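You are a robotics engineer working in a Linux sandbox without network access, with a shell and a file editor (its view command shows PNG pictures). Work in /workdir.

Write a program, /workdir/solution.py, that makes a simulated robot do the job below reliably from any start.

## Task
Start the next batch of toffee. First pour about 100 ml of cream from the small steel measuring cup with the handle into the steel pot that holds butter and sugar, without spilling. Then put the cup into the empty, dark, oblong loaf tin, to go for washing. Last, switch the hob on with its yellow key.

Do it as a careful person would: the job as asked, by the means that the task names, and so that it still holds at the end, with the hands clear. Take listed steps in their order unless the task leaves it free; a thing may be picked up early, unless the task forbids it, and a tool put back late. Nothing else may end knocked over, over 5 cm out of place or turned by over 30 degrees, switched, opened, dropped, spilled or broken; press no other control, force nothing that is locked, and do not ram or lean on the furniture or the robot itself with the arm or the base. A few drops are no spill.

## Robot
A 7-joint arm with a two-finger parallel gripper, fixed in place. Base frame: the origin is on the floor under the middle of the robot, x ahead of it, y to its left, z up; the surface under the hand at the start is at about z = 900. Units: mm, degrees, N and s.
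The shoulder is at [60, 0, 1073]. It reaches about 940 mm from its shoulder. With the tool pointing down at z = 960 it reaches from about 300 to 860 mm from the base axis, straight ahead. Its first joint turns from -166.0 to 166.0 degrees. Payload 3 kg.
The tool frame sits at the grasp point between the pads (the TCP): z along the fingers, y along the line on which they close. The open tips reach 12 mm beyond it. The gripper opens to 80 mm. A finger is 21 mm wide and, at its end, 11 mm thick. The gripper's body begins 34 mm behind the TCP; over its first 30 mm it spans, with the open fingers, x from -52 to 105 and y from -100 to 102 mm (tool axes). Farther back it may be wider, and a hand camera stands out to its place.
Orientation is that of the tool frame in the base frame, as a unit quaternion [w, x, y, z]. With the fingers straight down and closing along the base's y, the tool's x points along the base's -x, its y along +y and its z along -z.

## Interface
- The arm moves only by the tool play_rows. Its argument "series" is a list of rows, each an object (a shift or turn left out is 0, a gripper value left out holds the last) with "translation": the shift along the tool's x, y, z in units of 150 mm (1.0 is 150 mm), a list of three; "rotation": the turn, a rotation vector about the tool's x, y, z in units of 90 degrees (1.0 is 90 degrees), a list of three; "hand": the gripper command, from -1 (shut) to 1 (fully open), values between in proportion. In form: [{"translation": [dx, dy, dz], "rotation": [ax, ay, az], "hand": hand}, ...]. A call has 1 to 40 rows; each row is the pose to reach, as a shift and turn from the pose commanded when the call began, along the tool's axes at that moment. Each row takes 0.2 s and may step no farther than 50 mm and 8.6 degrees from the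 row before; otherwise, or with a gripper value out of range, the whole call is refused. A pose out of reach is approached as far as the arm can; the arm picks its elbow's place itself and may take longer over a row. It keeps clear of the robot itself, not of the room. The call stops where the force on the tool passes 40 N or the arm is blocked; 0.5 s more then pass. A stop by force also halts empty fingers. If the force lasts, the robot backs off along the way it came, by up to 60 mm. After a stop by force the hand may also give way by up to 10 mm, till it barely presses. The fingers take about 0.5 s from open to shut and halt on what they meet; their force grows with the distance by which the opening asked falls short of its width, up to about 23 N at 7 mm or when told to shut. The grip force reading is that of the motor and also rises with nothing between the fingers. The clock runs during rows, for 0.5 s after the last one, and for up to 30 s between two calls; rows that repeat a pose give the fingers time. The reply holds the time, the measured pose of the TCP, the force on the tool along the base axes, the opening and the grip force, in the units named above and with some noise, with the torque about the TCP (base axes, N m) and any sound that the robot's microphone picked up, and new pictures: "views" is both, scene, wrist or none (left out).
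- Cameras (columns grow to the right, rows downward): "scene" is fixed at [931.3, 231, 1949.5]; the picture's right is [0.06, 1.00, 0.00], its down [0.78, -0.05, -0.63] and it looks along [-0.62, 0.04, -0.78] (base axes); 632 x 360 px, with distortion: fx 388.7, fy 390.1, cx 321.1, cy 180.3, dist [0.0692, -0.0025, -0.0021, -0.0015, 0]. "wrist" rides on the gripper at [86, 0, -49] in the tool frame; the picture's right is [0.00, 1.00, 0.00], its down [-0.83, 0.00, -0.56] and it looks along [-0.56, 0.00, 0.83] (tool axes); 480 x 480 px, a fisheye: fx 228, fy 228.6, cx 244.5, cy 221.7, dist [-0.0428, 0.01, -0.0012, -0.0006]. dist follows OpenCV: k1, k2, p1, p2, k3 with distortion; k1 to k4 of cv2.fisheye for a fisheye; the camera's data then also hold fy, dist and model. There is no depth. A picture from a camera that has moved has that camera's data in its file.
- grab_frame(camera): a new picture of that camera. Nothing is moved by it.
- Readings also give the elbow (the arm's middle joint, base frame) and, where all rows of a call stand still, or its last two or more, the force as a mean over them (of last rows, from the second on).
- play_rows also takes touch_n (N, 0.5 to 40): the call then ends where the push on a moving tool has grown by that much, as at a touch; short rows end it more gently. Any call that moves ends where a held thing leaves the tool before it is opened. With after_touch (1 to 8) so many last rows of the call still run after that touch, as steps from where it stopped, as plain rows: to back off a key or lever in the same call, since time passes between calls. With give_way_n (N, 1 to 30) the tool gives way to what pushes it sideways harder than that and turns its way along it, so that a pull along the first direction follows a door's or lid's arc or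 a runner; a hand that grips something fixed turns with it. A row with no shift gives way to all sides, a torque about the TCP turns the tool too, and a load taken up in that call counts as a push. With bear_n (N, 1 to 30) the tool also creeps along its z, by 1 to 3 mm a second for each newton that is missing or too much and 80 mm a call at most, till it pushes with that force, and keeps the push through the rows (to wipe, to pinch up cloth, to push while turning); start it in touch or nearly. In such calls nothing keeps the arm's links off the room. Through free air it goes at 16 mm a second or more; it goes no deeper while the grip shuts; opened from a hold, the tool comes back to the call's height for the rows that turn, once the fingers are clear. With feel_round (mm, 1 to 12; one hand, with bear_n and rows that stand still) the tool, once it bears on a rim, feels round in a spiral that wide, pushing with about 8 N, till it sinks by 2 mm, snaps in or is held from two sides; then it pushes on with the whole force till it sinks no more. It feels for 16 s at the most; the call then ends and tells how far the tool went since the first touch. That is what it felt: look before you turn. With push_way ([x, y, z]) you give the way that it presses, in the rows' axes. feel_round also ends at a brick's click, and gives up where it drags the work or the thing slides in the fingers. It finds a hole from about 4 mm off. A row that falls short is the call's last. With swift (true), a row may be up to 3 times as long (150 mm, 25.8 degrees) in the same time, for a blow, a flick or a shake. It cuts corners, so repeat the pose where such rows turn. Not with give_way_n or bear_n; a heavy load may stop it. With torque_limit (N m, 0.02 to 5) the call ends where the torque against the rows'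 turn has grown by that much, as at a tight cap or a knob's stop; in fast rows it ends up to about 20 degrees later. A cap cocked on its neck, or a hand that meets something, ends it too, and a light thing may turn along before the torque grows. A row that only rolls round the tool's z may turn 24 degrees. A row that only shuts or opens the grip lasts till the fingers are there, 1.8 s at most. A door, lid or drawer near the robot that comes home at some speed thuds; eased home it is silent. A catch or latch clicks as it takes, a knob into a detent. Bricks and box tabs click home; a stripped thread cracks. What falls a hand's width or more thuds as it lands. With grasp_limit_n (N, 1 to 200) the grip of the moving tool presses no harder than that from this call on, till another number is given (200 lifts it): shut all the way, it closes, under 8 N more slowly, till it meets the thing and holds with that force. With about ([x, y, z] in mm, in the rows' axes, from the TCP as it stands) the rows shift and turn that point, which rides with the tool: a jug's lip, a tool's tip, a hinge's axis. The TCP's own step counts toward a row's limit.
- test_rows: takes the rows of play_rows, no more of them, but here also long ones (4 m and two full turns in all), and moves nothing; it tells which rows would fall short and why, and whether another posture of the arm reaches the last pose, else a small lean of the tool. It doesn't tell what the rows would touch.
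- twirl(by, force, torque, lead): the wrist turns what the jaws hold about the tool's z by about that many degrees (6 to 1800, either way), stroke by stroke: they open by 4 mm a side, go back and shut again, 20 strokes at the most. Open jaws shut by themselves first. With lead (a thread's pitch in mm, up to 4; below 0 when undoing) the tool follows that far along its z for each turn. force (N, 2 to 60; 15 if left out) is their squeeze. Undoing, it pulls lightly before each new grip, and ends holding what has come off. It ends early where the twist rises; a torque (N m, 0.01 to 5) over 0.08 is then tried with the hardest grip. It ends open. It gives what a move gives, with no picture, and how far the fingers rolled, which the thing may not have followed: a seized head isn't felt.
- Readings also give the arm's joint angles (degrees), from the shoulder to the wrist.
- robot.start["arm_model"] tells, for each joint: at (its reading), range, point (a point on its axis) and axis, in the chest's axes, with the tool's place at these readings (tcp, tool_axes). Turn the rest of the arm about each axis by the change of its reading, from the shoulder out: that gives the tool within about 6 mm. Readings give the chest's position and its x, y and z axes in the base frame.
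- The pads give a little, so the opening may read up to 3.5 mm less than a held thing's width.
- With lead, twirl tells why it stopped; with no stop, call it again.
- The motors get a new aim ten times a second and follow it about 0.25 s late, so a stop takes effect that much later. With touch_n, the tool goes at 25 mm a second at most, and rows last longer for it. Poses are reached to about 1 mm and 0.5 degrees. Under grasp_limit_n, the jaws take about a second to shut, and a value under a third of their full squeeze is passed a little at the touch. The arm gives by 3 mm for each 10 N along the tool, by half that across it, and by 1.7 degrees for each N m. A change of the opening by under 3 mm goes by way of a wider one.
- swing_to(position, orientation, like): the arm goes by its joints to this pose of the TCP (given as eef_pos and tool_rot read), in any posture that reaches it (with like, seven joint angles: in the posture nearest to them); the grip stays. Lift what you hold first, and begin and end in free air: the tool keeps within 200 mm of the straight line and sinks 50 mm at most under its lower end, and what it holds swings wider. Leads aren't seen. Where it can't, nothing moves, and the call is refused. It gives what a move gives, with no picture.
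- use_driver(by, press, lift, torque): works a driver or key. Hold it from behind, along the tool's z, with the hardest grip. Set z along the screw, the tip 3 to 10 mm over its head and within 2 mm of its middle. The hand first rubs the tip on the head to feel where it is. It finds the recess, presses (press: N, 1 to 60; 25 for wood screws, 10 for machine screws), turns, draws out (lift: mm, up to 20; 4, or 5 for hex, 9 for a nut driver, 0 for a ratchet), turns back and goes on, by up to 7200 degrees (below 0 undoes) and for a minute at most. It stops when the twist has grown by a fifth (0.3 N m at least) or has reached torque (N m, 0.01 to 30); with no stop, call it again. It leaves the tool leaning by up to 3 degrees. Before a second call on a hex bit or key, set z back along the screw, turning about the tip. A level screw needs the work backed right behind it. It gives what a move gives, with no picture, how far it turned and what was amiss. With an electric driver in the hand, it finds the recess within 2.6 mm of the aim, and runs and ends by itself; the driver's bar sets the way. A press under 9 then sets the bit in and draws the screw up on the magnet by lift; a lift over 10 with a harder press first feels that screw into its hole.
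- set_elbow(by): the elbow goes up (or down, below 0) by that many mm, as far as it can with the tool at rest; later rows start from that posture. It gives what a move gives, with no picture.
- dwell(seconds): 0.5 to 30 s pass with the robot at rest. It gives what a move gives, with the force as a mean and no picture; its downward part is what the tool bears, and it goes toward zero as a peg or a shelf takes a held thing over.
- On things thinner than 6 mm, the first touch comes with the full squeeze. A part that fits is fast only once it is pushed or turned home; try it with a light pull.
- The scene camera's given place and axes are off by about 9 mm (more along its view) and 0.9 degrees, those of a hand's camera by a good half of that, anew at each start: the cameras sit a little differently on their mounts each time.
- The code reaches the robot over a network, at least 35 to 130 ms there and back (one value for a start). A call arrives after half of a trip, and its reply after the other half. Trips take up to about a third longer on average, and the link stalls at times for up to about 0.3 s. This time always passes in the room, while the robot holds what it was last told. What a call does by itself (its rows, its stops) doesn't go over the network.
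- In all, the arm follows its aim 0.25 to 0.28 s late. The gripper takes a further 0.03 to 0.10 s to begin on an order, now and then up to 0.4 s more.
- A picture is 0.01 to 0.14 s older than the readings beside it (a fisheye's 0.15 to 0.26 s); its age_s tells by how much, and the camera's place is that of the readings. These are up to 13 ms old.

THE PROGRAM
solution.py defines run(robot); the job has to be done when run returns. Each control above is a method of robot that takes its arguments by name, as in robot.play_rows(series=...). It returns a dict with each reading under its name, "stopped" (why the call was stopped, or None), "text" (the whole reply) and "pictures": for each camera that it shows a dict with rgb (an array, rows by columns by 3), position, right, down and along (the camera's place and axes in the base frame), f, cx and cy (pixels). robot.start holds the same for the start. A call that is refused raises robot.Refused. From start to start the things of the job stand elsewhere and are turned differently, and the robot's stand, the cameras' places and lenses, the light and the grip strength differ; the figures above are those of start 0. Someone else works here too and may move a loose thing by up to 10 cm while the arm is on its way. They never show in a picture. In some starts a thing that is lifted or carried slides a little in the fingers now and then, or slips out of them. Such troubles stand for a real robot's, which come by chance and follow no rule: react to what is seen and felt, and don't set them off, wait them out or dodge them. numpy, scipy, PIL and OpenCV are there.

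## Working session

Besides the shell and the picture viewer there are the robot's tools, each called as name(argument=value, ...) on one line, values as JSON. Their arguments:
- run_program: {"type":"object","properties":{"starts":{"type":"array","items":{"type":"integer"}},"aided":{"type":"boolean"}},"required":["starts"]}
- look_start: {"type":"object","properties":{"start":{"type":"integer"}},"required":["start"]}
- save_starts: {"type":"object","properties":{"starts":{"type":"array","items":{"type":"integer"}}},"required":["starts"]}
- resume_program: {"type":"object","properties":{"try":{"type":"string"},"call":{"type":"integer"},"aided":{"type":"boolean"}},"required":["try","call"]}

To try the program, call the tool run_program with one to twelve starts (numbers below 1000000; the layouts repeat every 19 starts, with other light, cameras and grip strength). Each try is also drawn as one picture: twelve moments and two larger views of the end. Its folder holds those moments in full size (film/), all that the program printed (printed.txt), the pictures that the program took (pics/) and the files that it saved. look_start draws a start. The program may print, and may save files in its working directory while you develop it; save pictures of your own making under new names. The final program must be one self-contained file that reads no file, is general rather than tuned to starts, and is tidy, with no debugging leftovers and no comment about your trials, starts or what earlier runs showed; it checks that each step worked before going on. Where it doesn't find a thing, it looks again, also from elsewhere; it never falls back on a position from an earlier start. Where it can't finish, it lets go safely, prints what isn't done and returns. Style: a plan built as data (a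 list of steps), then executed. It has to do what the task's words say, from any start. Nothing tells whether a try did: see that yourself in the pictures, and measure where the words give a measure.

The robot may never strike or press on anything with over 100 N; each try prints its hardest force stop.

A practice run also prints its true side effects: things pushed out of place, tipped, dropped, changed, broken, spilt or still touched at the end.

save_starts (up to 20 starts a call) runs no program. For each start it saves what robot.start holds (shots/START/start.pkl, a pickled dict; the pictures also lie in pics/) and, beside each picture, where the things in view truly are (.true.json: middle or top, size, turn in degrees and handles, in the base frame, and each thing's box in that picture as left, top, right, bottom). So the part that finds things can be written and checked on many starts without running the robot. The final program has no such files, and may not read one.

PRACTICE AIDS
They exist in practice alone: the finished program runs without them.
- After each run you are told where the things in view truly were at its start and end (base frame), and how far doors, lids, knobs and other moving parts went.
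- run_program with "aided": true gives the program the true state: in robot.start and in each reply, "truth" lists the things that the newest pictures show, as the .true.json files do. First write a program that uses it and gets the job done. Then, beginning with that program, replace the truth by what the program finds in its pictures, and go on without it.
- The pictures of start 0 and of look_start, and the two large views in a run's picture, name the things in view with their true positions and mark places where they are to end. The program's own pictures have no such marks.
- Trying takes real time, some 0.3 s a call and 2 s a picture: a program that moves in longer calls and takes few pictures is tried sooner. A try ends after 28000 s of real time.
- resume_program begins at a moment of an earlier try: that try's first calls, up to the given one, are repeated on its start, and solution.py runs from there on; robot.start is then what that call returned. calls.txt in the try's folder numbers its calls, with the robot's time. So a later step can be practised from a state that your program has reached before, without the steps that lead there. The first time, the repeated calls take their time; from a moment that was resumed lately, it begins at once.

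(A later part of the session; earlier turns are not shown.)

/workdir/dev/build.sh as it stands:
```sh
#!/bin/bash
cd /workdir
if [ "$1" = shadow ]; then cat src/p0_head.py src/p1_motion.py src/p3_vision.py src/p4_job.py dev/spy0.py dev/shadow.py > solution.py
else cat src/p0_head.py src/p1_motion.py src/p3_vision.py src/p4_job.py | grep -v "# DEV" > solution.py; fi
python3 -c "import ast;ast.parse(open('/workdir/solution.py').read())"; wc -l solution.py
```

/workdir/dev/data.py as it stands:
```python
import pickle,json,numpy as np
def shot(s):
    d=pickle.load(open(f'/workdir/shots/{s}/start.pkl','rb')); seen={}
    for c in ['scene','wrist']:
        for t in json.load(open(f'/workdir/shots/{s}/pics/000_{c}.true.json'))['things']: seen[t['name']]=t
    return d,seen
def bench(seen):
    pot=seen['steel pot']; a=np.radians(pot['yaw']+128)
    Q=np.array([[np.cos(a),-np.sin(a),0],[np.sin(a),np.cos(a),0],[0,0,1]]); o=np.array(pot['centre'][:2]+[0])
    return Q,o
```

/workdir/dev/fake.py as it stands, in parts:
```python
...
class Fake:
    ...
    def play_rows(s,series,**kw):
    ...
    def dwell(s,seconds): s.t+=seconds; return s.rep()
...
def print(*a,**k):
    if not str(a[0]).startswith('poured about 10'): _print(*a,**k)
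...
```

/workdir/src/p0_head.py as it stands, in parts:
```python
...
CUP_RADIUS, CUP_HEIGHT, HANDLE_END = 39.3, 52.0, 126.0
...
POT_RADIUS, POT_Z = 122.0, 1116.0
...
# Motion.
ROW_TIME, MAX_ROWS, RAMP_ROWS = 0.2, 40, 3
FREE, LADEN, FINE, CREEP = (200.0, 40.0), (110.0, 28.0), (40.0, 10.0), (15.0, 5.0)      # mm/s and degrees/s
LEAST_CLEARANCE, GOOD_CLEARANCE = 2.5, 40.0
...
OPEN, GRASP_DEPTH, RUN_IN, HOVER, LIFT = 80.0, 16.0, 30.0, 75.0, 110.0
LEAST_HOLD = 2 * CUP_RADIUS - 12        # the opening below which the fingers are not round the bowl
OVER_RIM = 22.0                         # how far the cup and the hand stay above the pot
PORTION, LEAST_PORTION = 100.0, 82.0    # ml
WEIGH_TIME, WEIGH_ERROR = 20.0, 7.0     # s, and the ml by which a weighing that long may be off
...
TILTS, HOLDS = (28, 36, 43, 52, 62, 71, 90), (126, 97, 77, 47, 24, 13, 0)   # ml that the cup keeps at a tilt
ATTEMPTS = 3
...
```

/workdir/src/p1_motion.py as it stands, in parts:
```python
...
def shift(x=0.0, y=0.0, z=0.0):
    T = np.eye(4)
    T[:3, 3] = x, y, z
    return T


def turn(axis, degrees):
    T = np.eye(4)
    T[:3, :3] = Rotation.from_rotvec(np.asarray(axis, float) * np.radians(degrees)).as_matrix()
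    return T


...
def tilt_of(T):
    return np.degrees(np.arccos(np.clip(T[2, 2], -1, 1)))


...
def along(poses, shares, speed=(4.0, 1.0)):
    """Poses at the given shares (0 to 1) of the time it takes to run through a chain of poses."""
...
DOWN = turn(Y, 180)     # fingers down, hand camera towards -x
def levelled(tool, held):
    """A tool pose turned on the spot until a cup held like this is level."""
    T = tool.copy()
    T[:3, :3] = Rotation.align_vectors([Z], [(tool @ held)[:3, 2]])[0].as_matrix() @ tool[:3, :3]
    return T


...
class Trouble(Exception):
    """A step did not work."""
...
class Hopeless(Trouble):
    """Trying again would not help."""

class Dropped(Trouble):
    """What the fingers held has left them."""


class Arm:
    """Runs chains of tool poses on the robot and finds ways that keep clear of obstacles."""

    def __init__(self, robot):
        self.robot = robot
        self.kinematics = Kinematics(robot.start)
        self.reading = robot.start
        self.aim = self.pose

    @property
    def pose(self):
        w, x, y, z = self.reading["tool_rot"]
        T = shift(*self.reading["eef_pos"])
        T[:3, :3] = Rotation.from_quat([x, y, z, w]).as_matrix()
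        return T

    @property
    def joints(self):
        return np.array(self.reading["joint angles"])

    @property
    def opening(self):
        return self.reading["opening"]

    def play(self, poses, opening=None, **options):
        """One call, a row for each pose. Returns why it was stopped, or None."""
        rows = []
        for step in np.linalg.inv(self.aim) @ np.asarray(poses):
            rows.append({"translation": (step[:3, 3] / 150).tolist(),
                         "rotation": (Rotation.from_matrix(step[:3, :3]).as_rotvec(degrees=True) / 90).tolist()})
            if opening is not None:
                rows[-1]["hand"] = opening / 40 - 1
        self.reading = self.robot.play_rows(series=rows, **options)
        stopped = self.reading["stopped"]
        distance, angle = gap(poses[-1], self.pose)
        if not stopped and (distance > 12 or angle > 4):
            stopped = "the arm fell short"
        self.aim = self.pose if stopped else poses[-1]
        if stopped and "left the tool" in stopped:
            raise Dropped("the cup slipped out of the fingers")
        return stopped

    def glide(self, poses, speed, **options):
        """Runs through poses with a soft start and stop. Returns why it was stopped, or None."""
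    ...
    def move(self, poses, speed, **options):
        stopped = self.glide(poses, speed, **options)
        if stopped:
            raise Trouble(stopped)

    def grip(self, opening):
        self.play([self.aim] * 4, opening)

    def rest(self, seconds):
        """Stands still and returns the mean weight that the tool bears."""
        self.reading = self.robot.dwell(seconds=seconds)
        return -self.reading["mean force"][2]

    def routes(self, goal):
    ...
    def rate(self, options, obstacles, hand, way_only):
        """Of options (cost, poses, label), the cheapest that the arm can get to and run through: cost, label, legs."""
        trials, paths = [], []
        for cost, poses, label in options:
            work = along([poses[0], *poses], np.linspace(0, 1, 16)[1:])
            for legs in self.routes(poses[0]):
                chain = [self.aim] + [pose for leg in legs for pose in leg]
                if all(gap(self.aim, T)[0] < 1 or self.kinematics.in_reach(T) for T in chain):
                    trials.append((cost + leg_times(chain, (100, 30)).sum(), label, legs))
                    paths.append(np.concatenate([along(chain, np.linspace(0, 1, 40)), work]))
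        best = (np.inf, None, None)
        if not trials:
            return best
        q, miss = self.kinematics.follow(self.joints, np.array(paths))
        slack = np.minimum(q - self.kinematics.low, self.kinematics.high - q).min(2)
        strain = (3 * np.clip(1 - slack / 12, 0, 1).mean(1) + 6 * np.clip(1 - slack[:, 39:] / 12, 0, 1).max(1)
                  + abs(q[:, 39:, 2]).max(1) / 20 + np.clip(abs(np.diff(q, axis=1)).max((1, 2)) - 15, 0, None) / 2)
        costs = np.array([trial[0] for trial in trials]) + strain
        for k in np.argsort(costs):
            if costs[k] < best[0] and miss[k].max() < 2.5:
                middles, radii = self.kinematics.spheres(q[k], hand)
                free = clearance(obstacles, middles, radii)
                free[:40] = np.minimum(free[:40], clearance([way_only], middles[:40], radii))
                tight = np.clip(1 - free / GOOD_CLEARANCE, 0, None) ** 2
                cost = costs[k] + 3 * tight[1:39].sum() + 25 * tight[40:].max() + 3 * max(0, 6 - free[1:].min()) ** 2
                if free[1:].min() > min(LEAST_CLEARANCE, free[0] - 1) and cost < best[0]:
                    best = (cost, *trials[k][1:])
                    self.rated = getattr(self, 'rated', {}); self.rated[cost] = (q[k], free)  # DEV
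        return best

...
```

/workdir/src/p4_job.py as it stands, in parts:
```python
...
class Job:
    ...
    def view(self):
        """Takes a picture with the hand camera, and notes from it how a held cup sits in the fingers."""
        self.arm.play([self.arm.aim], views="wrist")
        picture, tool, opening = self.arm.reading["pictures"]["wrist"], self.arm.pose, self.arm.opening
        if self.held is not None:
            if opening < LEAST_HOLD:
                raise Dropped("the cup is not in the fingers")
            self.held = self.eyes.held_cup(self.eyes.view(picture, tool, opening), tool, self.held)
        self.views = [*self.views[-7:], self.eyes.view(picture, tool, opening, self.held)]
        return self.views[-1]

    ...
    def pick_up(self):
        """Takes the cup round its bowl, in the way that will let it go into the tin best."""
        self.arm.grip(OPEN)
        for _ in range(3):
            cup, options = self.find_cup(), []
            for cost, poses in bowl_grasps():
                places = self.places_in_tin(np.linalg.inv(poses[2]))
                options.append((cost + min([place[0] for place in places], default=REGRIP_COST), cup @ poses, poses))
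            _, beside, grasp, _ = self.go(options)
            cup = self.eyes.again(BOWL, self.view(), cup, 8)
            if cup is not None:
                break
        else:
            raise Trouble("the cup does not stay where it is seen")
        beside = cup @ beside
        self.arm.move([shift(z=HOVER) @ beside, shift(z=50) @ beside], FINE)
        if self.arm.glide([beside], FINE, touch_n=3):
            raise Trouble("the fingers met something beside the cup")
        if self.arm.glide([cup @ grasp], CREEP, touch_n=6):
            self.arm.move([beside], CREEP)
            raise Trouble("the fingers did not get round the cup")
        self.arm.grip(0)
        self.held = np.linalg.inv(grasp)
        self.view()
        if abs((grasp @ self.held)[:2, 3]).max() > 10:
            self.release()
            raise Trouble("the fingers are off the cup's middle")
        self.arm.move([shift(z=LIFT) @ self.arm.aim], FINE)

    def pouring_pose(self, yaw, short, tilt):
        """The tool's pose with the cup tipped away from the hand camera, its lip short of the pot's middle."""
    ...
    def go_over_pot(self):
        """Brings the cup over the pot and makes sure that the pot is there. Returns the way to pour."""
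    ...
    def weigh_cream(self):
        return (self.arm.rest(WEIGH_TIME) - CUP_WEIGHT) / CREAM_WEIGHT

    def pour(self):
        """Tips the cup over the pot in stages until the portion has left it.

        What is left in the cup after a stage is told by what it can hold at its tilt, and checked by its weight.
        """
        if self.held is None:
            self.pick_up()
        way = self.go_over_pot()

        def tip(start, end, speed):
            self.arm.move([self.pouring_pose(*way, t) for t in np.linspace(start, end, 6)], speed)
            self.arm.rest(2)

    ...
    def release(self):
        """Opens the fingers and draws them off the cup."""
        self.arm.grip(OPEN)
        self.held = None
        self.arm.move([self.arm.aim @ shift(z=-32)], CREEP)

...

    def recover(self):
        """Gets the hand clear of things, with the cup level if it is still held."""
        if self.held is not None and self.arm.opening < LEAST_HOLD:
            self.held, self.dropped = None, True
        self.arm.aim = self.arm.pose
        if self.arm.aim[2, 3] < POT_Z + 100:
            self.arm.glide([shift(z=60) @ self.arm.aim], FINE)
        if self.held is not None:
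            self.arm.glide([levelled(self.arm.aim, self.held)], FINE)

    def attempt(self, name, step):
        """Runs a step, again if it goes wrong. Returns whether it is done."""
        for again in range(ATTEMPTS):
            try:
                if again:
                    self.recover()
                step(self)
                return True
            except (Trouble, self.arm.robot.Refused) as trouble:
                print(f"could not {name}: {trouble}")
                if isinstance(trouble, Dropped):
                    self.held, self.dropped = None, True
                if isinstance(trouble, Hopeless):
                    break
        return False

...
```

View /workdir/runs/023_start120/film.png

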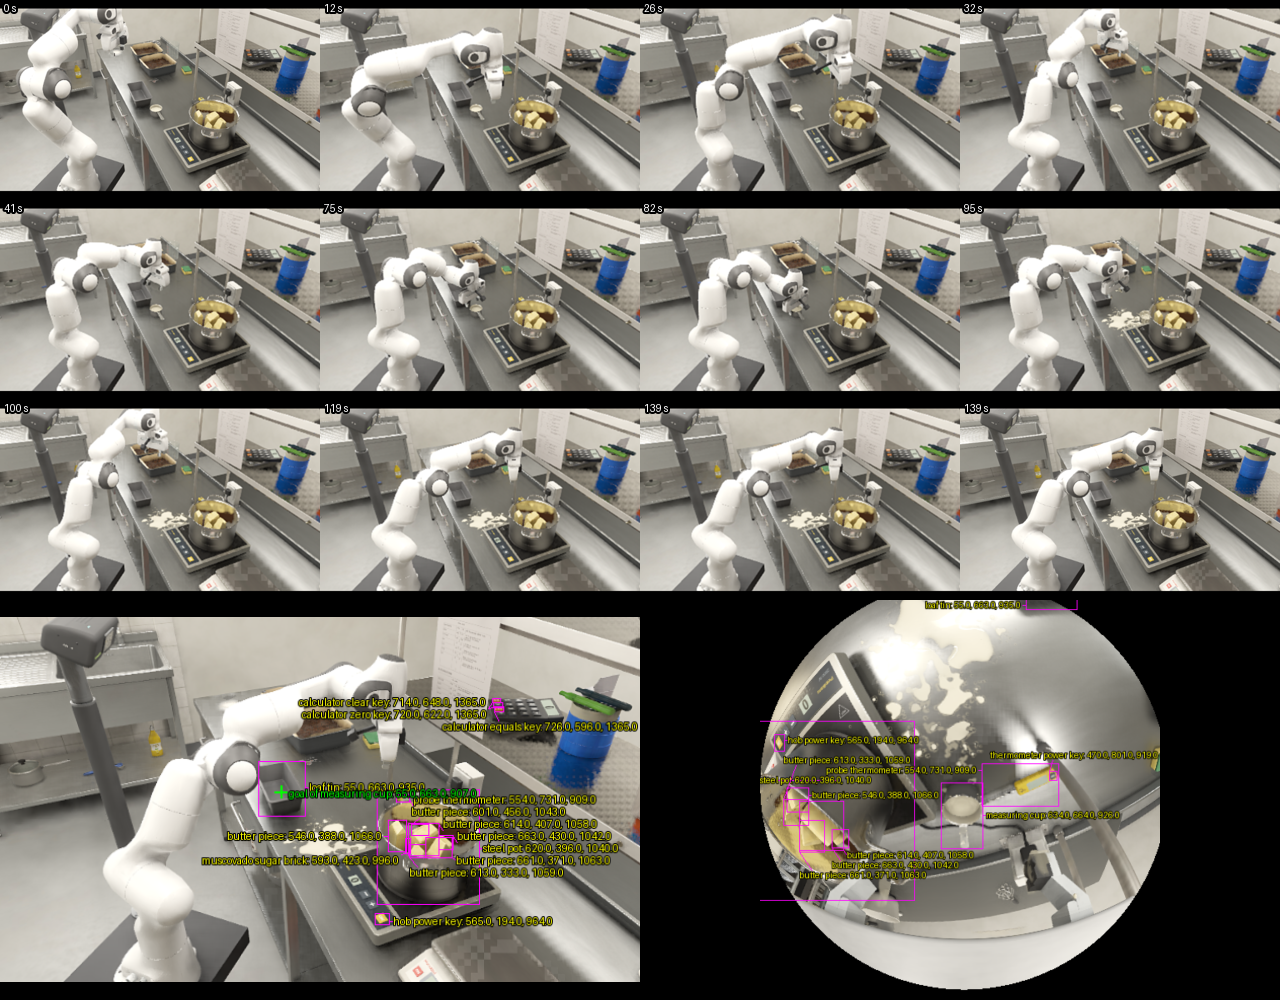

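View /workdir/runs/023_start115/film.png

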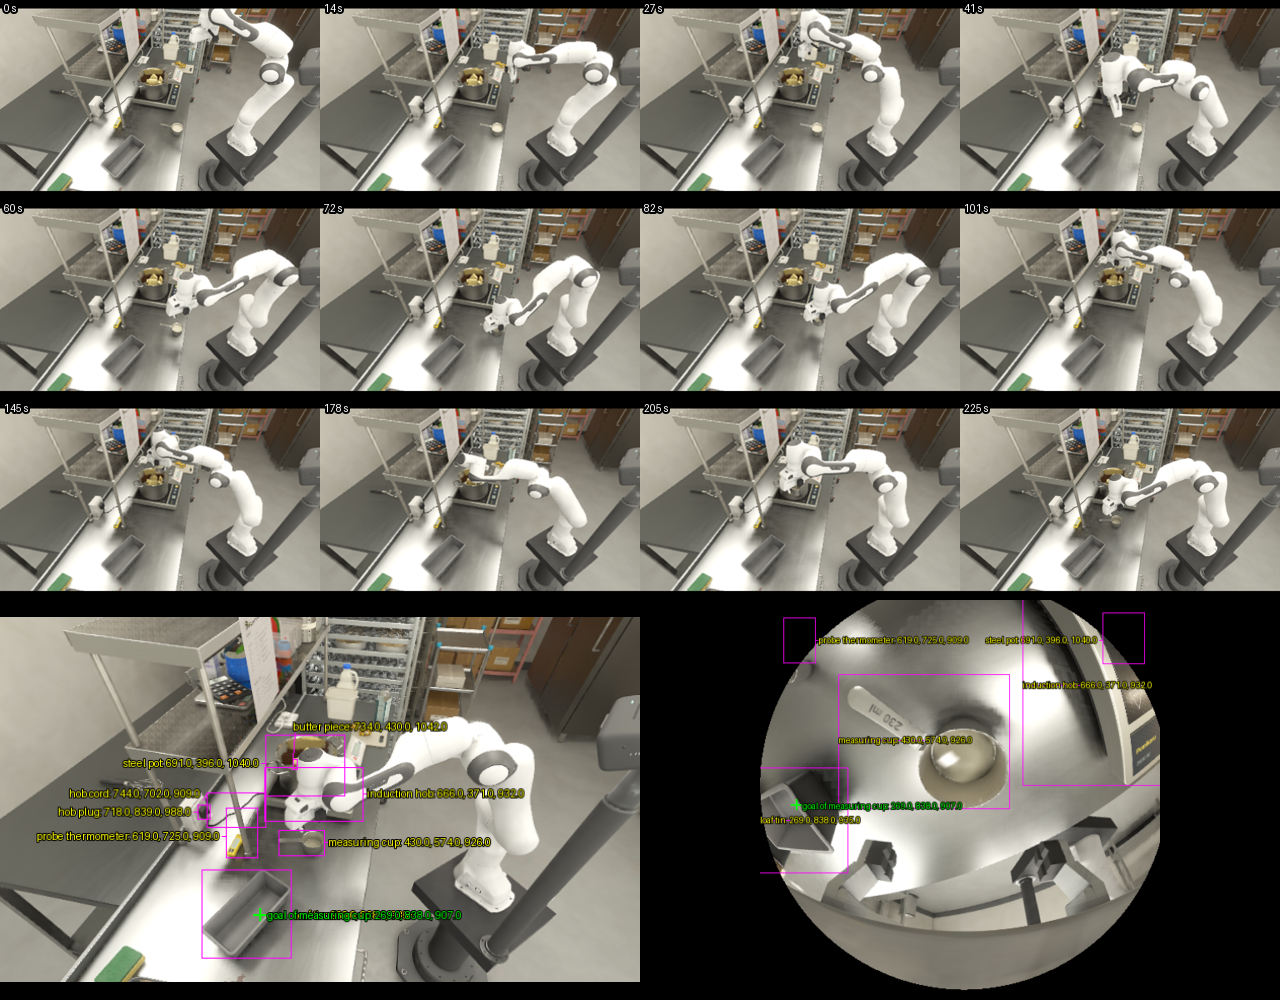

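View /workdir/runs/023_start122/film.png

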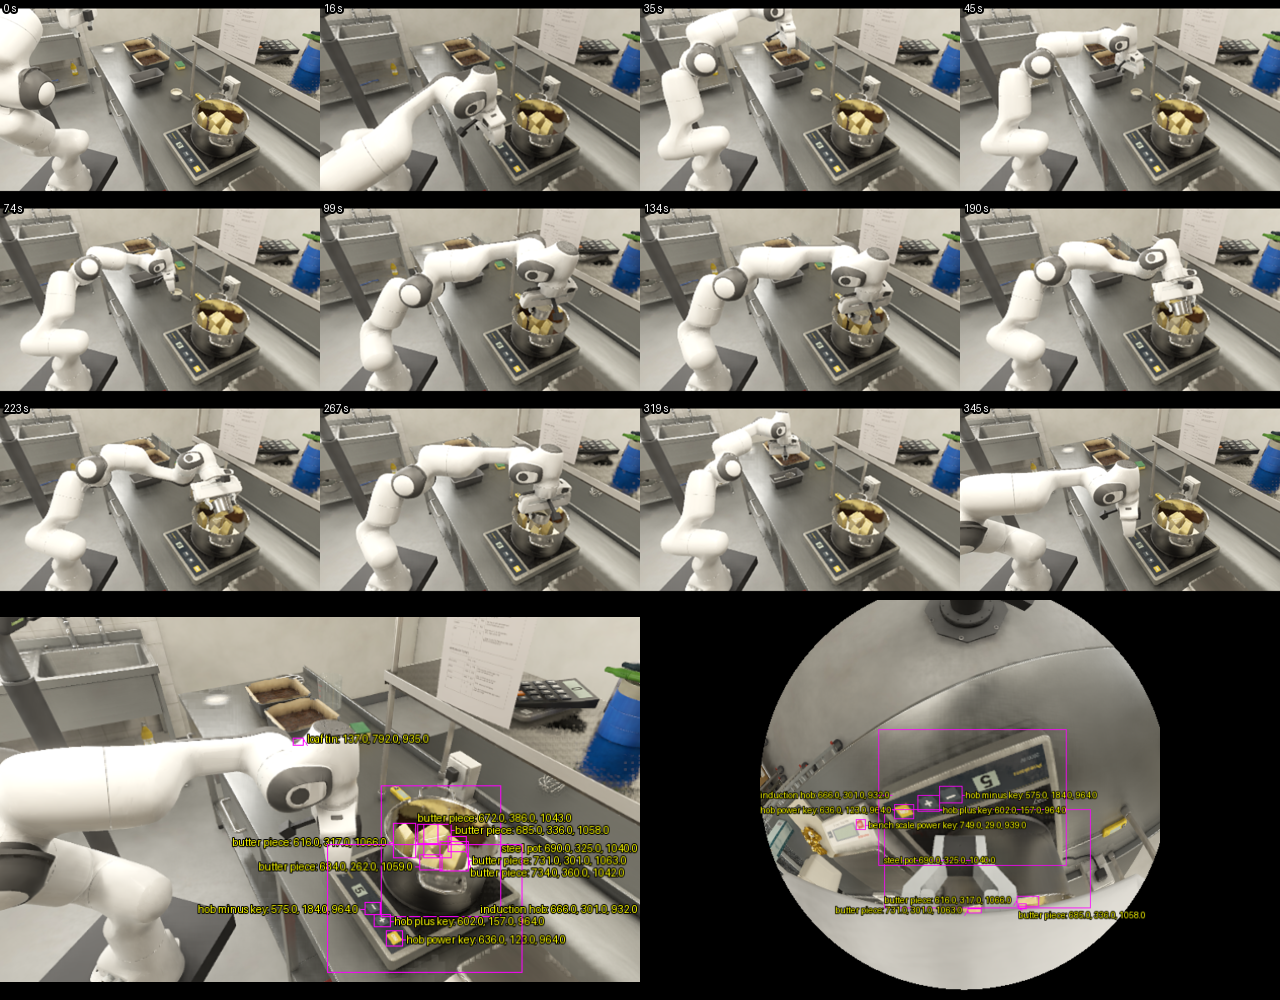

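```bash
cd /workdir; cat src/p0_head.py src/p1_motion.py > solution.py && cat >> solution.py <<'EOF'


def run(robot):
    import time
    arm = Arm.__new__(Arm); arm.robot = robot; arm.reading = robot.start; arm.aim = arm.pose
    def show(tag):
        r = arm.reading
        print(tag, r['t'], np.round(r['eef_pos']).tolist(), 'tilt', round(180 - tilt_of(arm.pose)), 'j', r['joint angles'], 'f', r.get('mean force', r['ft_force']), r.get('stopped'))
    show('start')
    for s in (20, 5, 5):
        t0 = time.time()
        try:
            arm.rest(s); show(f'dwell {s} real {time.time() - t0:.1f}')
        except robot.Refused as e:
            print('refused', e, time.time() - t0)
    arm.glide([shift(z=60) @ arm.aim], FINE); show('up')
    held = np.linalg.inv(arm.aim) @ turn(Y, 0)
    print(arm.glide([levelled(arm.aim, DOWN)], FINE)); show('level')
EOF
python3 -c "import ast;ast.parse(open('/workdir/solution.py').read())"
```

```text
(no output)
```

resume_program(try="023_start115", call=36, aided=true)

```text
start 115: the program ran to its end; ended at 196 s after 5 calls; force stops 0; side effects: measuring cup is still touched; picture: runs/024_start115/film.png
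truly, at the start (base frame, mm): measuring cup middle [302.0, 477.0, 926.0], turned 43.0 degrees; steel pot middle [691.0, 396.0, 1040.0], turned -83.0 degrees; loaf tin middle [269.0, 838.0, 935.0], turned -68.0 degrees; hob power key middle [636.0, 194.0, 964.0], slid to -0.0 (shut 0.0, open 2.0); recipe sheet middle [695.0, 534.0, 1488.0]
truly, at the end (base frame, mm): measuring cup middle [731.0, 331.0, 1259.0], turned -3.0 degrees; steel pot middle [691.0, 396.0, 1040.0], turned -83.0 degrees; loaf tin middle [269.0, 838.0, 935.0], turned -68.0 degrees; hob power key middle [636.0, 194.0, 964.0], slid to -0.0 (shut 0.0, open 2.0); butter piece middle [684.0, 333.0, 1059.0], turned -123.0 degrees; butter piece middle [732.0, 371.0, 1063.0], turned -117.0 degrees; butter piece middle [685.0, 407.0, 1058.0], turned -121.0 degrees; butter piece middle [616.0, 388.0, 1066.0], turned -135.0 degrees; butter piece middle [734.0, 430.0, 1042.0], turned -125.0 degrees; calculator plus key middle [803.0, 570.0, 1365.0], slid to -0.0 (shut 0.0, open 2.0); calculator equals key middle [797.0, 596.0, 1365.0], slid to -0.0 (shut 0.0, open 2.0); recipe sheet middle [695.0, 534.0, 1488.0]; induction hob middle [666.0, 371.0, 932.0], turned -45.0 degrees; calculator times key middle [856.0, 582.0, 1367.0], slid to -0.0 (shut 0.0, open 2.0); calculator three key middle [823.0, 602.0, 1366.0], slid to -0.0 (shut 0.0, open 2.0); hob plus key middle [602.0, 228.0, 964.0], slid to -0.0 (shut 0.0, open 2.0)
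truly, parts that move: hob power key slides from 0 (shut) to 2 (open) mm: -0 at the start, -0 to -0 on the way, -0 at the end; hob minus key slides from 0 (shut) to 2 (open) mm: -0 at the start, -0 to -0 on the way, -0 at the end; hob plus key slides from 0 (shut) to 2 (open) mm: -0 at the start, -0 to -0 on the way, -0 at the end; calculator plus key slides from 0 (shut) to 2 (open) mm: -0 at the start, -0 to -0 on the way, -0 at the end; calculator equals key slides from 0 (shut) to 2 (open) mm: -0 at the start, -0 to -0 on the way, -0 at the end; calculator zero key slides from 0 (shut) to 2 (open) mm: -0 at the start, -0 to -0 on the way, -0 at the end; cloth drawer slides from 0 (shut) to 400 (open) mm: 0 at the start, 0 to 0 on the way, 0 at the end; calculator times key slides from 0 (shut) to 2 (open) mm: -0 at the start, -0 to -0 on the way, -0 at the end
start 158.6 [691.0, 342.0, 1191.0] tilt 53 j [54.7, 39.0, -22.1, 57.2, -39.3, 93.2, -83.1] f [-0.21, -0.03, -1.26] None
dwell 20 real 249.3 179.2 [691.0, 342.0, 1191.0] tilt 53 j [54.7, 39.0, -22.1, 57.2, -39.3, 93.2, -83.1] f [-0.05, 0.04, -1.12] None
dwell 5 real 72.0 184.8 [691.0, 342.0, 1191.0] tilt 53 j [54.7, 39.0, -22.1, 57.2, -39.3, 93.2, -83.1] f [0.03, -0.02, -0.98] None
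dwell 5 real 62.9 190.3 [691.0, 342.0, 1191.0] tilt 53 j [54.7, 39.0, -22.1, 57.2, -39.3, 93.2, -83.1] f [0.07, 0.07, -1.17] None
up 193.3 [691.0, 341.0, 1252.0] tilt 53 j [52.3, 44.4, -22.5, 40.0, -38.5, 101.4, -91.4] f [0.6, -0.3, -0.7] None
the arm fell short
level 195.9 [689.0, 340.0, 1250.0] tilt 40 j [47.4, 48.9, -23.3, 27.2, -23.8, 106.4, -95.2] f [-0.7, 0.0, -2.1] None
```

```bash
cd /workdir && cat src/p0_head.py src/p1_motion.py > solution.py && cat >> solution.py <<'EOF'


def run(robot):
    arm = Arm.__new__(Arm); arm.robot = robot; arm.reading = robot.start; arm.aim = arm.pose
    def show(tag):
        r = arm.reading
        c = [(t['centre'], t['yaw'], t['tilt']) for t in (r.get('truth') or []) if 'cup' in t['name']]
        print(tag, r['t'], np.round(r['eef_pos']).tolist(), 'o', r['opening'], 'g', r['gripper_force'], 'f', r.get('mean force', r['ft_force']), r.get('stopped'), c)
    show('start')
    arm.grip(68); show('grip 68')
    try:
        arm.glide([shift(z=LIFT) @ arm.aim], FINE); show('lifted')
        arm.glide([shift(z=100) @ arm.aim], LADEN); show('higher')
    except Dropped as e:
        show('dropped')
    arm.play([arm.aim] * 5, views='both'); show('after')
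EOF
python3 -c "import ast;ast.parse(open('/workdir/solution.py').read())"
```

```text
(no output)
```

resume_program(try="023_start120", call=24, aided=true)

```text
start 120: the program ran to its end; ended at 90 s after 3 calls; force stops 0; side effects: spilled 23 ml or g; something was spilt; picture: runs/025_start120/film.png
truly, at the start (base frame, mm): measuring cup middle [267.0, 504.0, 926.0], turned -47.0 degrees; steel pot middle [620.0, 396.0, 1040.0], turned -83.0 degrees; loaf tin middle [55.0, 663.0, 935.0], turned -49.0 degrees; hob power key middle [565.0, 194.0, 964.0], slid to -0.0 (shut 0.0, open 2.0)
truly, at the end (base frame, mm): measuring cup middle [283.0, 449.0, 932.0], turned -47.0 degrees; steel pot middle [620.0, 396.0, 1040.0], turned -83.0 degrees; loaf tin middle [55.0, 663.0, 935.0], turned -49.0 degrees; hob power key middle [565.0, 194.0, 964.0], slid to -0.0 (shut 0.0, open 2.0); butter piece middle [546.0, 388.0, 1066.0], turned -135.0 degrees; probe thermometer middle [548.0, 725.0, 909.0], turned -45.0 degrees; muscovado sugar brick middle [593.0, 423.0, 996.0], turned -135.0 degrees; butter piece middle [601.0, 456.0, 1043.0], turned -131.0 degrees; hob minus key middle [505.0, 255.0, 964.0], slid to -0.0 (shut 0.0, open 2.0); cloth drawer middle [26.0, 762.0, 757.0], slid to 0.0 (shut 0.0, open 400.0); induction hob middle [596.0, 371.0, 932.0], turned -45.0 degrees; butter piece middle [614.0, 407.0, 1058.0], turned -121.0 degrees; hob plus key middle [531.0, 228.0, 964.0], slid to -0.0 (shut 0.0, open 2.0); butter piece middle [613.0, 333.0, 1059.0], turned -123.0 degrees; butter piece middle [663.0, 430.0, 1042.0], turned -125.0 degrees
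truly, parts that move: hob power key slides from 0 (shut) to 2 (open) mm: -0 at the start, -0 to -0 on the way, -0 at the end; hob minus key slides from 0 (shut) to 2 (open) mm: -0 at the start, -0 to -0 on the way, -0 at the end; hob plus key slides from 0 (shut) to 2 (open) mm: -0 at the start, -0 to -0 on the way, -0 at the end; spice scale tare key slides from 0 (shut) to 2 (open) mm: -0 at the start, -0 to -0 on the way, -0 at the end; bench scale power key slides from 0 (shut) to 2 (open) mm: -0 at the start, -0 to -0 on the way, -0 at the end; calculator plus key slides from 0 (shut) to 2 (open) mm: -0 at the start, -0 to -0 on the way, -0 at the end; calculator equals key slides from 0 (shut) to 2 (open) mm: -0 at the start, -0 to -0 on the way, -0 at the end; calculator minus key slides from 0 (shut) to 2 (open) mm: -0 at the start, -0 to -0 on the way, -0 at the end
start 83.4 [237.0, 537.0, 937.0] o 77.7 g 33.9 f [-0.23, 0.17, 0.4] None [([268.0, 505.0, 926.0], -47.0, 0)]
grip 68 84.9 [237.0, 537.0, 937.0] o 77.7 g 33.4 f [-0.2, -0.01, 0.03] None [([268.0, 505.0, 926.0], -47.0, 0)]
dropped 87.9 [237.0, 537.0, 1005.0] o 67.9 g 0.0 f [-0.5, 0.0, 0.5] stopped in row 12: the held thing left the tool; the commanded pose is now the measured one [([253.0, 517.0, 932.0], -54.0, 1)]
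after 89.5 [237.0, 537.0, 1005.0] o 67.9 g 0.1 f [0.12, -0.25, 0.05] None [([281.0, 451.0, 933.0], -47.0, 5)]
```

```bash
cd /workdir && python3 - <<'EOF'
def edit(p, pairs):
    s=open(p).read()
    for a,b in pairs:
        assert s.count(a)==1,a
        s=s.replace(a,b)
    open(p,'w').write(s)

edit('src/p0_head.py', [
("ROW_TIME, MAX_ROWS, RAMP_ROWS = 0.2, 40, 3\n", "ROW_TIME, MAX_ROWS, RAMP_ROWS, LONGEST_DWELL = 0.2, 40, 3, 5.0\n"),
("LEAST_HOLD = 2 * CUP_RADIUS - 12        # the opening below which the fingers are not round the bowl\n",
 "HOLD = 2 * CUP_RADIUS - 10              # the opening asked for a full squeeze that does not snap shut after a slip\n"
 "LEAST_HOLD = 2 * CUP_RADIUS - 6         # the opening below which the fingers are not round the bowl\n"),
])

edit('src/p1_motion.py', [
('''    def play(self, poses, opening=None, **options):
''','''    def call(self, control, **arguments):
        """One call to the robot. If it is refused or broken off, the readings are taken anew."""
        try:
            self.reading = control(**arguments)
        except self.robot.Refused as refusal:
            self.reading = self.robot.dwell(seconds=0.5)
            raise BrokenOff(refusal) from None

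    def play(self, poses, opening=None, **options):
'''),
("        self.reading = self.robot.play_rows(series=rows, **options)\n", "        self.call(self.robot.play_rows, series=rows, **options)\n"),
('''        self.reading = self.robot.dwell(seconds=seconds)
        return -self.reading["mean force"][2]
''','''        count, weights = int(np.ceil(seconds / LONGEST_DWELL)), []
        for _ in range(count + ATTEMPTS):
            with contextlib.suppress(BrokenOff):
                self.call(self.robot.dwell, seconds=seconds / count)
                weights.append(-self.reading["mean force"][2])
            if len(weights) == count:
                return np.mean(weights)
        raise BrokenOff("the robot gives no weight")
'''),
('''class Dropped(Trouble):
''','''class BrokenOff(Trouble):
    """A call to the robot did not run to its end."""


class Dropped(Trouble):
'''),
("            if costs[k] < best[0] and miss[k].max() < 2.5:\n",
 "            if costs[k] < best[0] and miss[k, :39].max() < 2.5 + miss[k, 0] and miss[k, 39:].max() < 2.5:\n"),
])
EOF
grep -n "def pour" -A 45 src/p4_job.py | sed -n 28,75p
```

```text
212-        """Tips the cup over the pot in stages until the portion has left it.
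213-
214-        What is left in the cup after a stage is told by what it can hold at its tilt, and checked by its weight.
215-        """
216-        if self.held is None:
217-            self.pick_up()
218-        way = self.go_over_pot()
219-
220-        def tip(start, end, speed):
221-            self.arm.move([self.pouring_pose(*way, t) for t in np.linspace(start, end, 6)], speed)
222-            self.arm.rest(2)
223-
224-        def tilt_for(ml):
225-            return np.interp(ml, HOLDS[::-1], TILTS[::-1])
226-
227-        tip(0, 0, FINE)
228-        if self.content is None:
229-            self.content = self.kept = (self.weigh_cream() + self.weigh_cream()) / 2
230-        if self.content < LEAST_PORTION:
231-            raise Hopeless(f"the cup holds only about {self.content:.0f} ml")
232-        keep, tilt, lag = self.content - PORTION, 0.0, 0.0
233-        for short in (8, 0, 0, 0):
234-            if self.kept < keep + 4 or tilt > TILTS[-1] - 3:
235-                break
236-            tip(tilt, np.clip(tilt_for(keep) + lag - short, tilt + 2, TILTS[-1]), (50, 6))
237-            weighed = self.weigh_cream()
238-            self.view()
239-            tilt = tilt_of(self.arm.pose @ self.held)
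240-            holds = min(self.kept, np.interp(tilt, TILTS, HOLDS))
241-            self.kept = max(0.0, weighed + np.clip((holds - weighed) * 2 / 3, -WEIGH_ERROR, WEIGH_ERROR))
242-            lag = tilt - tilt_for(self.kept)
243-        tip(tilt, 0, (70, 15))
244-        print(f"poured about {self.content - self.kept:.0f} ml of the {self.content:.0f} ml in the cup")
245-        if self.content - self.kept < LEAST_PORTION:
246-            raise Trouble("too little cream has left the cup")
247-
248-    def places_in_tin(self, held):
249-        """Ways to stand the cup in the tin, as a cost and two tool poses: above the tin and in it.
250-
251-        Where the tin is far, the hand leans towards the robot and may have to let go a little above the floor.
252-        """
253-        outwards, walls, found = self.outwards(self.tin), [tin_walls(self.tin)], []
254-        axis, grasp, shape = np.cross(outwards, Z), np.linalg.inv(held), cup_spheres()
255-        load = np.r_[shape, carried(grasp, hand_spheres(OPEN))]
256-        for end, x, skew in itertools.product((0, 180), (-25, -50), (0, 12, -12)):
```

```bash
cd /workdir && python3 - <<'EOF'
def edit(p, pairs):
    s=open(p).read()
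    for a,b in pairs:
        assert s.count(a)==1,a
        s=s.replace(a,b)
    open(p,'w').write(s)

edit('src/p1_motion.py', [
('''            self.reading = self.robot.dwell(seconds=0.5)
            raise BrokenOff(refusal) from None
''','''            self.reading = self.robot.dwell(seconds=0.5)
            self.aim = self.pose
            raise BrokenOff(refusal) from None
'''),
('''    def call(self, control, **arguments):
''','''    @property
    def holding(self):
        return self.opening > LEAST_HOLD and self.reading["gripper_force"] > LEAST_SQUEEZE

    def call(self, control, **arguments):
'''),
])
edit('src/p0_head.py', [
("LEAST_HOLD = 2 * CUP_RADIUS - 6         # the opening below which the fingers are not round the bowl\n",
 "LEAST_HOLD, LEAST_SQUEEZE = 2 * CUP_RADIUS - 6, 5.0     # the opening and the force of fingers that hold the bowl\n"),
])
s=open('src/p4_job.py').read()
old=s[s.index('    def pour(self):'):s.index('    def places_in_tin')]
new='''    def tip(self, way, tilt, speed):
        """Tips the cup about its lip to a tilt, and lets the cream settle."""
        tilts = np.linspace(tilt_of(self.arm.pose @ self.held), tilt, 6)
        self.arm.move([self.pouring_pose(*way, t) for t in tilts], speed)
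        self.arm.rest(2)

    def tip_out_portion(self, way):
        """Tips the cup in stages until the portion has left it.

        What is left in the cup after a stage is told by what it can hold at its tilt, and checked by its weight.
        """
        def tilt_for(ml):
            return np.interp(ml, HOLDS[::-1], TILTS[::-1])

        keep, tilt, lag = self.content - PORTION, 0.0, 0.0
        for short in (8, 0, 0, 0):
            if self.kept < keep + 4 or tilt > TILTS[-1] - 3:
                break
            self.tip(way, np.clip(tilt_for(keep) + lag - short, tilt + 2, TILTS[-1]), (50, 6))
            weighed = self.weigh_cream()
            self.view()
            tilt = tilt_of(self.arm.pose @ self.held)
            holds = min(self.kept, np.interp(tilt, TILTS, HOLDS))
            self.kept = max(0.0, weighed + np.clip((holds - weighed) * 2 / 3, -WEIGH_ERROR, WEIGH_ERROR))
            lag = tilt - tilt_for(self.kept)

    def pour(self):
        """Weighs the cream over the pot, pours the portion, and tips the cup back whatever happens."""
        self.pick_up()
        way = self.go_over_pot()
        self.tip(way, 0, FINE)
        if self.content is None:
            self.content = self.kept = (self.weigh_cream() + self.weigh_cream()) / 2
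        if self.content < LEAST_PORTION:
            raise Hopeless(f"the cup holds only about {self.content:.0f} ml")
        try:
            self.tip_out_portion(way)
        finally:
            self.tip(way, 0, (70, 15))
        print(f"poured about {self.content - self.kept:.0f} ml of the {self.content:.0f} ml in the cup")
        if self.content - self.kept < LEAST_PORTION:
            raise Trouble("too little cream has left the cup")

'''
old2=s[s.index('    def recover(self):'):s.index('    def attempt')]
new2='''    def recover(self):
        """Gets the hand clear of things and a held cup level, as far as the arm reaches."""
        if self.held is not None and not self.arm.holding:
            self.held, self.dropped = None, True
        self.arm.aim = start = self.arm.pose
        raised = shift(z=60) @ start if start[2, 3] < POT_Z + 45 else start
        level = raised if self.held is None else levelled(raised, self.held)
        poses = itertools.takewhile(self.arm.kinematics.in_reach, along([start, raised, level], np.linspace(0, 1, 13)))
        self.arm.glide([start, *poses], FINE)

'''
edit('src/p4_job.py', [(old,new),(old2,new2),
('''            if opening < LEAST_HOLD:
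''','''            if not self.arm.holding:
'''),
('''        """Takes the cup round its bowl, in the way that will let it go into the tin best."""
        self.arm.grip(OPEN)
''','''        """Takes the cup round its bowl, unless it is held already, in the way that will let it go into the tin best."""
        if self.held is not None:
            return
        self.arm.grip(OPEN)
'''),
('''        self.arm.grip(0)
        self.held = np.linalg.inv(grasp)
''','''        self.held = np.linalg.inv(grasp)
        self.arm.grip(HOLD)
'''),
('''            if self.held is None:
                self.pick_up()
            planned_for''','''            self.pick_up()
            planned_for'''),
])
EOF
dev/build.sh; awk 'length>120' solution.py; cat dev/fake.py | head -70; cat dev/inject.py
```

```text
1221 solution.py
"""Kinematic stand-in for the robot, to test the planning offline."""
import sys,copy,time; sys.path.insert(0,'/workdir/dev')
from data import *
exec(''.join(open(f'/workdir/{f}').read() for f in ('src/p0_head.py','src/p1_motion.py','src/p4_job.py')))
class Fake:
    Refused=Exception
    def __init__(s,d):
        s.start=d; s.k=Kinematics(d); s.q=np.array(d['joint angles']); s.T=Arm(s).pose; s.o=80; s.t=0; s.trace=[]; s.w=1.94; s.path=0
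    def rep(s,**kw):
        x,y,z,w=Rotation.from_matrix(s.T[:3,:3]).as_quat()
        return {'eef_pos':s.T[:3,3].tolist(),'tool_rot':[w,x,y,z],'joint angles':s.q.tolist(),'opening':s.o,'stopped':None,'pictures':{'wrist':None},'mean force':[0,0,-s.w],'t':s.t,**kw}
    def play_rows(s,series,**kw):
        T0=s.T; prev=T0; assert len(series)<=40
        for r in series:
            S=shift(*np.multiply(r['translation'],150)); S[:3,:3]=Rotation.from_rotvec(np.multiply(r['rotation'],90),degrees=True).as_matrix(); T=T0@S
            g=gap(prev,T); assert g[0]<=50 and g[1]<=8.6,g; prev=T
            q,m=s.k.solve(s.q[None],T[None],8); s.q=q[0]
            if m[0]>4: print('   MISS',m[0].round(),s.q.round())
            if 'hand' in r: s.o=(r['hand']+1)*40; s.o=78 if (s.o==0 and T[2,3]<945) else s.o
            if s.job.held is not None:
                s.w=min(s.w,0.7+0.0098*np.interp(tilt_of(T@s.job.held),TILTS,HOLDS)); s.path+=g[0]
        s.T=T; s.t+=0.2*len(series)+0.6
        return s.rep()
    def dwell(s,seconds): s.t+=seconds; return s.rep()
HOB,POT,TIN,BOWL='hob','pot','tin','cup'
class Eyes:
    def __init__(s,robot): s.w=robot.world
    def view(s,*a): return None
    def hob(s,*a): return s.w['hob']
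    calibrate=hob
    def pot(s,*a): return s.w['pot']
    def tin(s,*a): return s.w['tin']
    def again(s,shape,*a): return s.w[shape]
    def cup_in_tin(s,*a): return True
    def cup(s,*a): return s.w['cup']
    bowl=cup
    def display_changed(s,*a): return True
    def held_cup(s,v,tool,held): return held
def world(t):
    p=t['steel pot']; c=t['measuring cup']; n=t['loaf tin']; pot=flat(*p['centre'][:2],1116,p['yaw'])
    return dict(pot=pot,hob=flat(*p['centre'][:2],HOB_Z,p['yaw']+128)@shift(-181),tin=flat(*n['centre'][:2],970,n['yaw']),cup=flat(*c['centre'][:2],952,c['yaw'])@shift(-43.5))
def trial(d,w,label):
    r=Fake(d); r.world=w; job=r.job=Job(r); out=[]; t0=time.process_time()
    tr=job.arm.travel
    def travel(*a,**k):
        i=tr(*a,**k); q,f=job.arm.forecast; out.append(f'{f[1:40].min():.0f}/{f[40:].min():.0f}'+(f'[a{heading(np.linalg.inv(i[2])[:3,0]):.0f},p{tilt_of(i[2]@DOWN):.0f}]' if isinstance(i,list) else str(i) if isinstance(i,tuple) and np.isscalar(i[0]) else '')); return i
    job.arm.travel=travel; lg=job.set_down
    def let_go(a,p): c=p@job.held; out.append(f'lean{tilt_of(c):.0f},drop{carried(c,cup_spheres())[:,2].min()-904:.0f}'); w['cup']=flat(*c[:2,3],952,heading(c[:3,0])); lg(a,p)
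    job.set_down=let_go
    try:
        for name in ('survey','pick_up','pour','put_in_tin','switch_on'): out.append('|'); getattr(job,name)()
    except Trouble as e: out.append(f'TROUBLE {name} {e}')
    print(label,' '.join(out),f't{r.t:.0f} path{r.path:.0f} cpu{time.process_time()-t0:.0f}',flush=True)
_print=print
def print(*a,**k):
    if not str(a[0]).startswith('poured about 10'): _print(*a,**k)
if __name__=='__main__':
    for s in map(int,sys.argv[1:]):
        d,t=shot(s); trial(d,world(t),s)


# ---- practice only: makes the program's beliefs wrong, as if someone had moved the things
def _inject():
    state = dict(cup=0, key=0)
    rng = np.random.default_rng()
    def off(T, d, yaw=0):
        a = rng.uniform(0, 2 * np.pi); print(f'  inject {d} mm at {np.degrees(a):.0f}')
        return shift(d * np.cos(a), d * np.sin(a)) @ T @ turn(Z, yaw)
    fc = Job.find_cup
    def find_cup(self):
        T = fc(self); state['cup'] += 1
        return off(T, 70, 15) if state['cup'] == 1 else T
    Job.find_cup = find_cup
    def pour(self):
        if not state.get('pot'): state['pot'] = 1; self.pot = off(self.pot, 45)
        Job.pour(self)
    def put_in_tin(self):
        if not state.get('tin'): state['tin'] = 1; self.tin = off(self.tin, 95, 15)
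        Job.put_in_tin(self)
    pp = Job.pressing_poses
    def pressing_poses(self):
        state['key'] += 1
        return [(c, shift(z=9 if state['key'] == 1 else 0) @ T) for c, T in pp(self)]
    Job.pressing_poses = pressing_poses
    PLAN[2] = (PLAN[2][0], pour); PLAN[3] = (PLAN[3][0], put_in_tin)
_inject()
```

```bash
cd /workdir && python3 - <<'EOF'
def edit(p, pairs):
    s=open(p).read()
    for a,b in pairs:
        assert s.count(a)==1,a
        s=s.replace(a,b)
    open(p,'w').write(s)
edit('src/p4_job.py', [('''        self.arm.grip(HOLD)
        self.view()
        if abs((grasp @ self.held)[:2, 3]).max() > 10:
            self.release()
            raise Trouble("the fingers are off the cup's middle")
''','''        self.arm.grip(HOLD)
        if self.arm.holding:
            self.view()
        if not self.arm.holding or abs((grasp @ self.held)[:2, 3]).max() > 10:
            self.release()
            raise Trouble("the fingers are off the cup's middle")
''')])
edit('dev/fake.py', [("'opening':s.o,","'opening':s.o,'gripper_force':20*(s.o==78),"),("s.o=78 if (s.o==0 and T[2,3]<945) else s.o","s.o=78 if (60<s.o<70 and T[2,3]<945) else s.o"),("    Refused=Exception\n","    class Refused(Exception): pass\n")])
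EOF
cat > dev/breaks.py <<'EOF'


# ---- practice only: breaks calls off at random, to try the recovery
def _breaks():
    rng = np.random.default_rng()
    plan = dict(survey=12, pick_up=12, pour=34, put_in_tin=12, switch_on=8)
    at = {k: set(rng.choice(n, 2 if k != 'survey' else 1, replace=False).tolist()) for k, n in plan.items()}
    at['pour'] = {int(rng.integers(0, 14)), int(rng.integers(16, 32))} if rng.random() < 0.4 else set(rng.choice(range(16, 34), 2, replace=False).tolist())
    count = {k: -1 for k in plan}
    call = Arm.call
    def broken(self, control, **kw):
        tag = self.robot.tag
        if tag in count: count[tag] += 1
        if tag in count and count[tag] in at[tag]:
            def control2(**kw):
                part = 'series' in kw and rng.random() < 0.6
                print(f'  break {tag} #{count[tag]} {len(kw.get("series", []))} rows part={part} {[k for k in kw if k != "series"]}')
                if part: kw = dict(kw, series=kw['series'][:max(1, len(kw['series']) // 2)])
                control(**kw); raise self.robot.Refused('broken off')
            return call(self, control2, **kw)
        return call(self, control, **kw)
    Arm.call = broken
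_breaks()
EOF
cat dev/fakeall.sh; ls shots | wc -l; timeout 560 dev/fakeall.sh 2>&1 | cut -c1-230
```

```text
#!/bin/bash
cd /workdir; export OMP_NUM_THREADS=1 OPENBLAS_NUM_THREADS=1; (python3 dev/fake.py 0 1 2 3 4 5 6 7 8 9 > /tmp/a.txt 2>&1 & python3 dev/fake.py 10 11 12 13 14 15 16 17 18 > /tmp/b.txt 2>&1; wait); cat /tmp/a.txt /tmp/b.txt | sed 's/^\([0-9]*\) |[^|]*|/\1/'
19
0 64/64 9/12[a129,p13] | 20/20(120, 30) | 24/6 lean5,drop0 53/160 | 103/103 23/23 27/103 t226 path1558 cpu8
1 120/203 9/24[a-50,p0] | 20/20(120, 30) | 20/7 lean10,drop0 56/77 | 76/104 23/23 28/104 t227 path1603 cpu5
2 66/66 9/11[a50,p0] | 20/20(330, 30) | 20/8 lean0,drop0 51/66 | 60/103 23/23 27/103 t229 path1473 cpu7
3 120/147 9/24[a50,p0] | 20/20(90, 30) | 6/7 lean30,drop7 42/73 | 80/103 23/23 27/103 t231 path1672 cpu6
4 120/210 9/24[a-50,p0] | 20/20(120, 30) | 26/6 lean25,drop7 44/88 | 87/104 23/23 27/104 t231 path1788 cpu5
5 120/131 9/6[a-50,p0] | 20/20(330, 30) | 19/8 lean15,drop7 62/135 | 96/104 23/23 27/104 t234 path1446 cpu5
6 120/150 9/18[a25,p0] | 20/20(120, 30) | 38/7 lean0,drop14 66/159 | 105/105 23/23 27/105 t228 path1654 cpu6
7 80/80 9/21[a50,p0] | 20/20(120, 30) | 24/8 lean0,drop0 51/159 | 102/103 23/23 27/103 t225 path1575 cpu6
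8 77/77 8/18[a-129,p13] | 20/18(120, 30) | 19/6 lean20,drop0 60/158 | 101/103 23/23 27/103 t229 path1804 cpu6
9 120/161 9/24[a50,p0] | 20/20(270, 30) | 20/8 lean5,drop0 53/158 | 102/103 23/23 27/103 t224 path1475 cpu6
10 120/146 9/23[a50,p0] | 20/20(270, 30) | 14/8 lean0,drop0 53/83 | 29/58 23/23 26/93 t230 path1704 cpu9
11 85/85 5/14[a26,p13] | 20/20(330, 30) | 20/8 lean5,drop14 66/158 | 102/105 23/23 27/105 t226 path1425 cpu6
12 120/198 9/24[a50,p0] | 17/19(240, 50) | 20/8 lean0,drop0 51/158 | 53/72 23/23 26/72 t227 path1502 cpu7
13 86/86 9/20[a-129,p13] | 20/20(300, 30) | 20/6 lean10,drop0 53/94 | 91/103 23/23 27/103 t219 path1380 cpu8
14 101/101 9/12[a-50,p0] | 20/20(120, 30) | 24/8 lean0,drop0 48/48 | 40/103 23/23 27/103 t232 path1570 cpu8
15 52/52 9/24[a130,p0] | 20/20(120, 30) | 24/8 lean0,drop-0 51/148 | 101/103 23/23 27/103 t229 path1474 cpu6
16 120/168 9/24[a50,p0] | 20/20(120, 30) | 18/6 lean30,drop14 76/88 | 83/105 23/23 27/105 t228 path1613 cpu5
17 54/54 9/24[a-50,p0] | 5/20(300, 50) | 20/8 lean0,drop-0 51/158 | 106/106 23/23 28/106 t229 path1508 cpu6
18 120/137 9/24[a-50,p0] | 20/20(120, 30) | 24/8 lean0,drop0 51/158 | 103/103 23/23 27/103 t228 path1626 cpu7
```

```bash
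cd /workdir && dev/build.sh && cp solution.py dev/solution_v3.py && awk 'length>120' solution.py; dev/build.sh shadow && cat dev/breaks.py >> solution.py && python3 -c "import ast;ast.parse(open('/workdir/solution.py').read())"
```

```text
1222 solution.py
1291 solution.py
```

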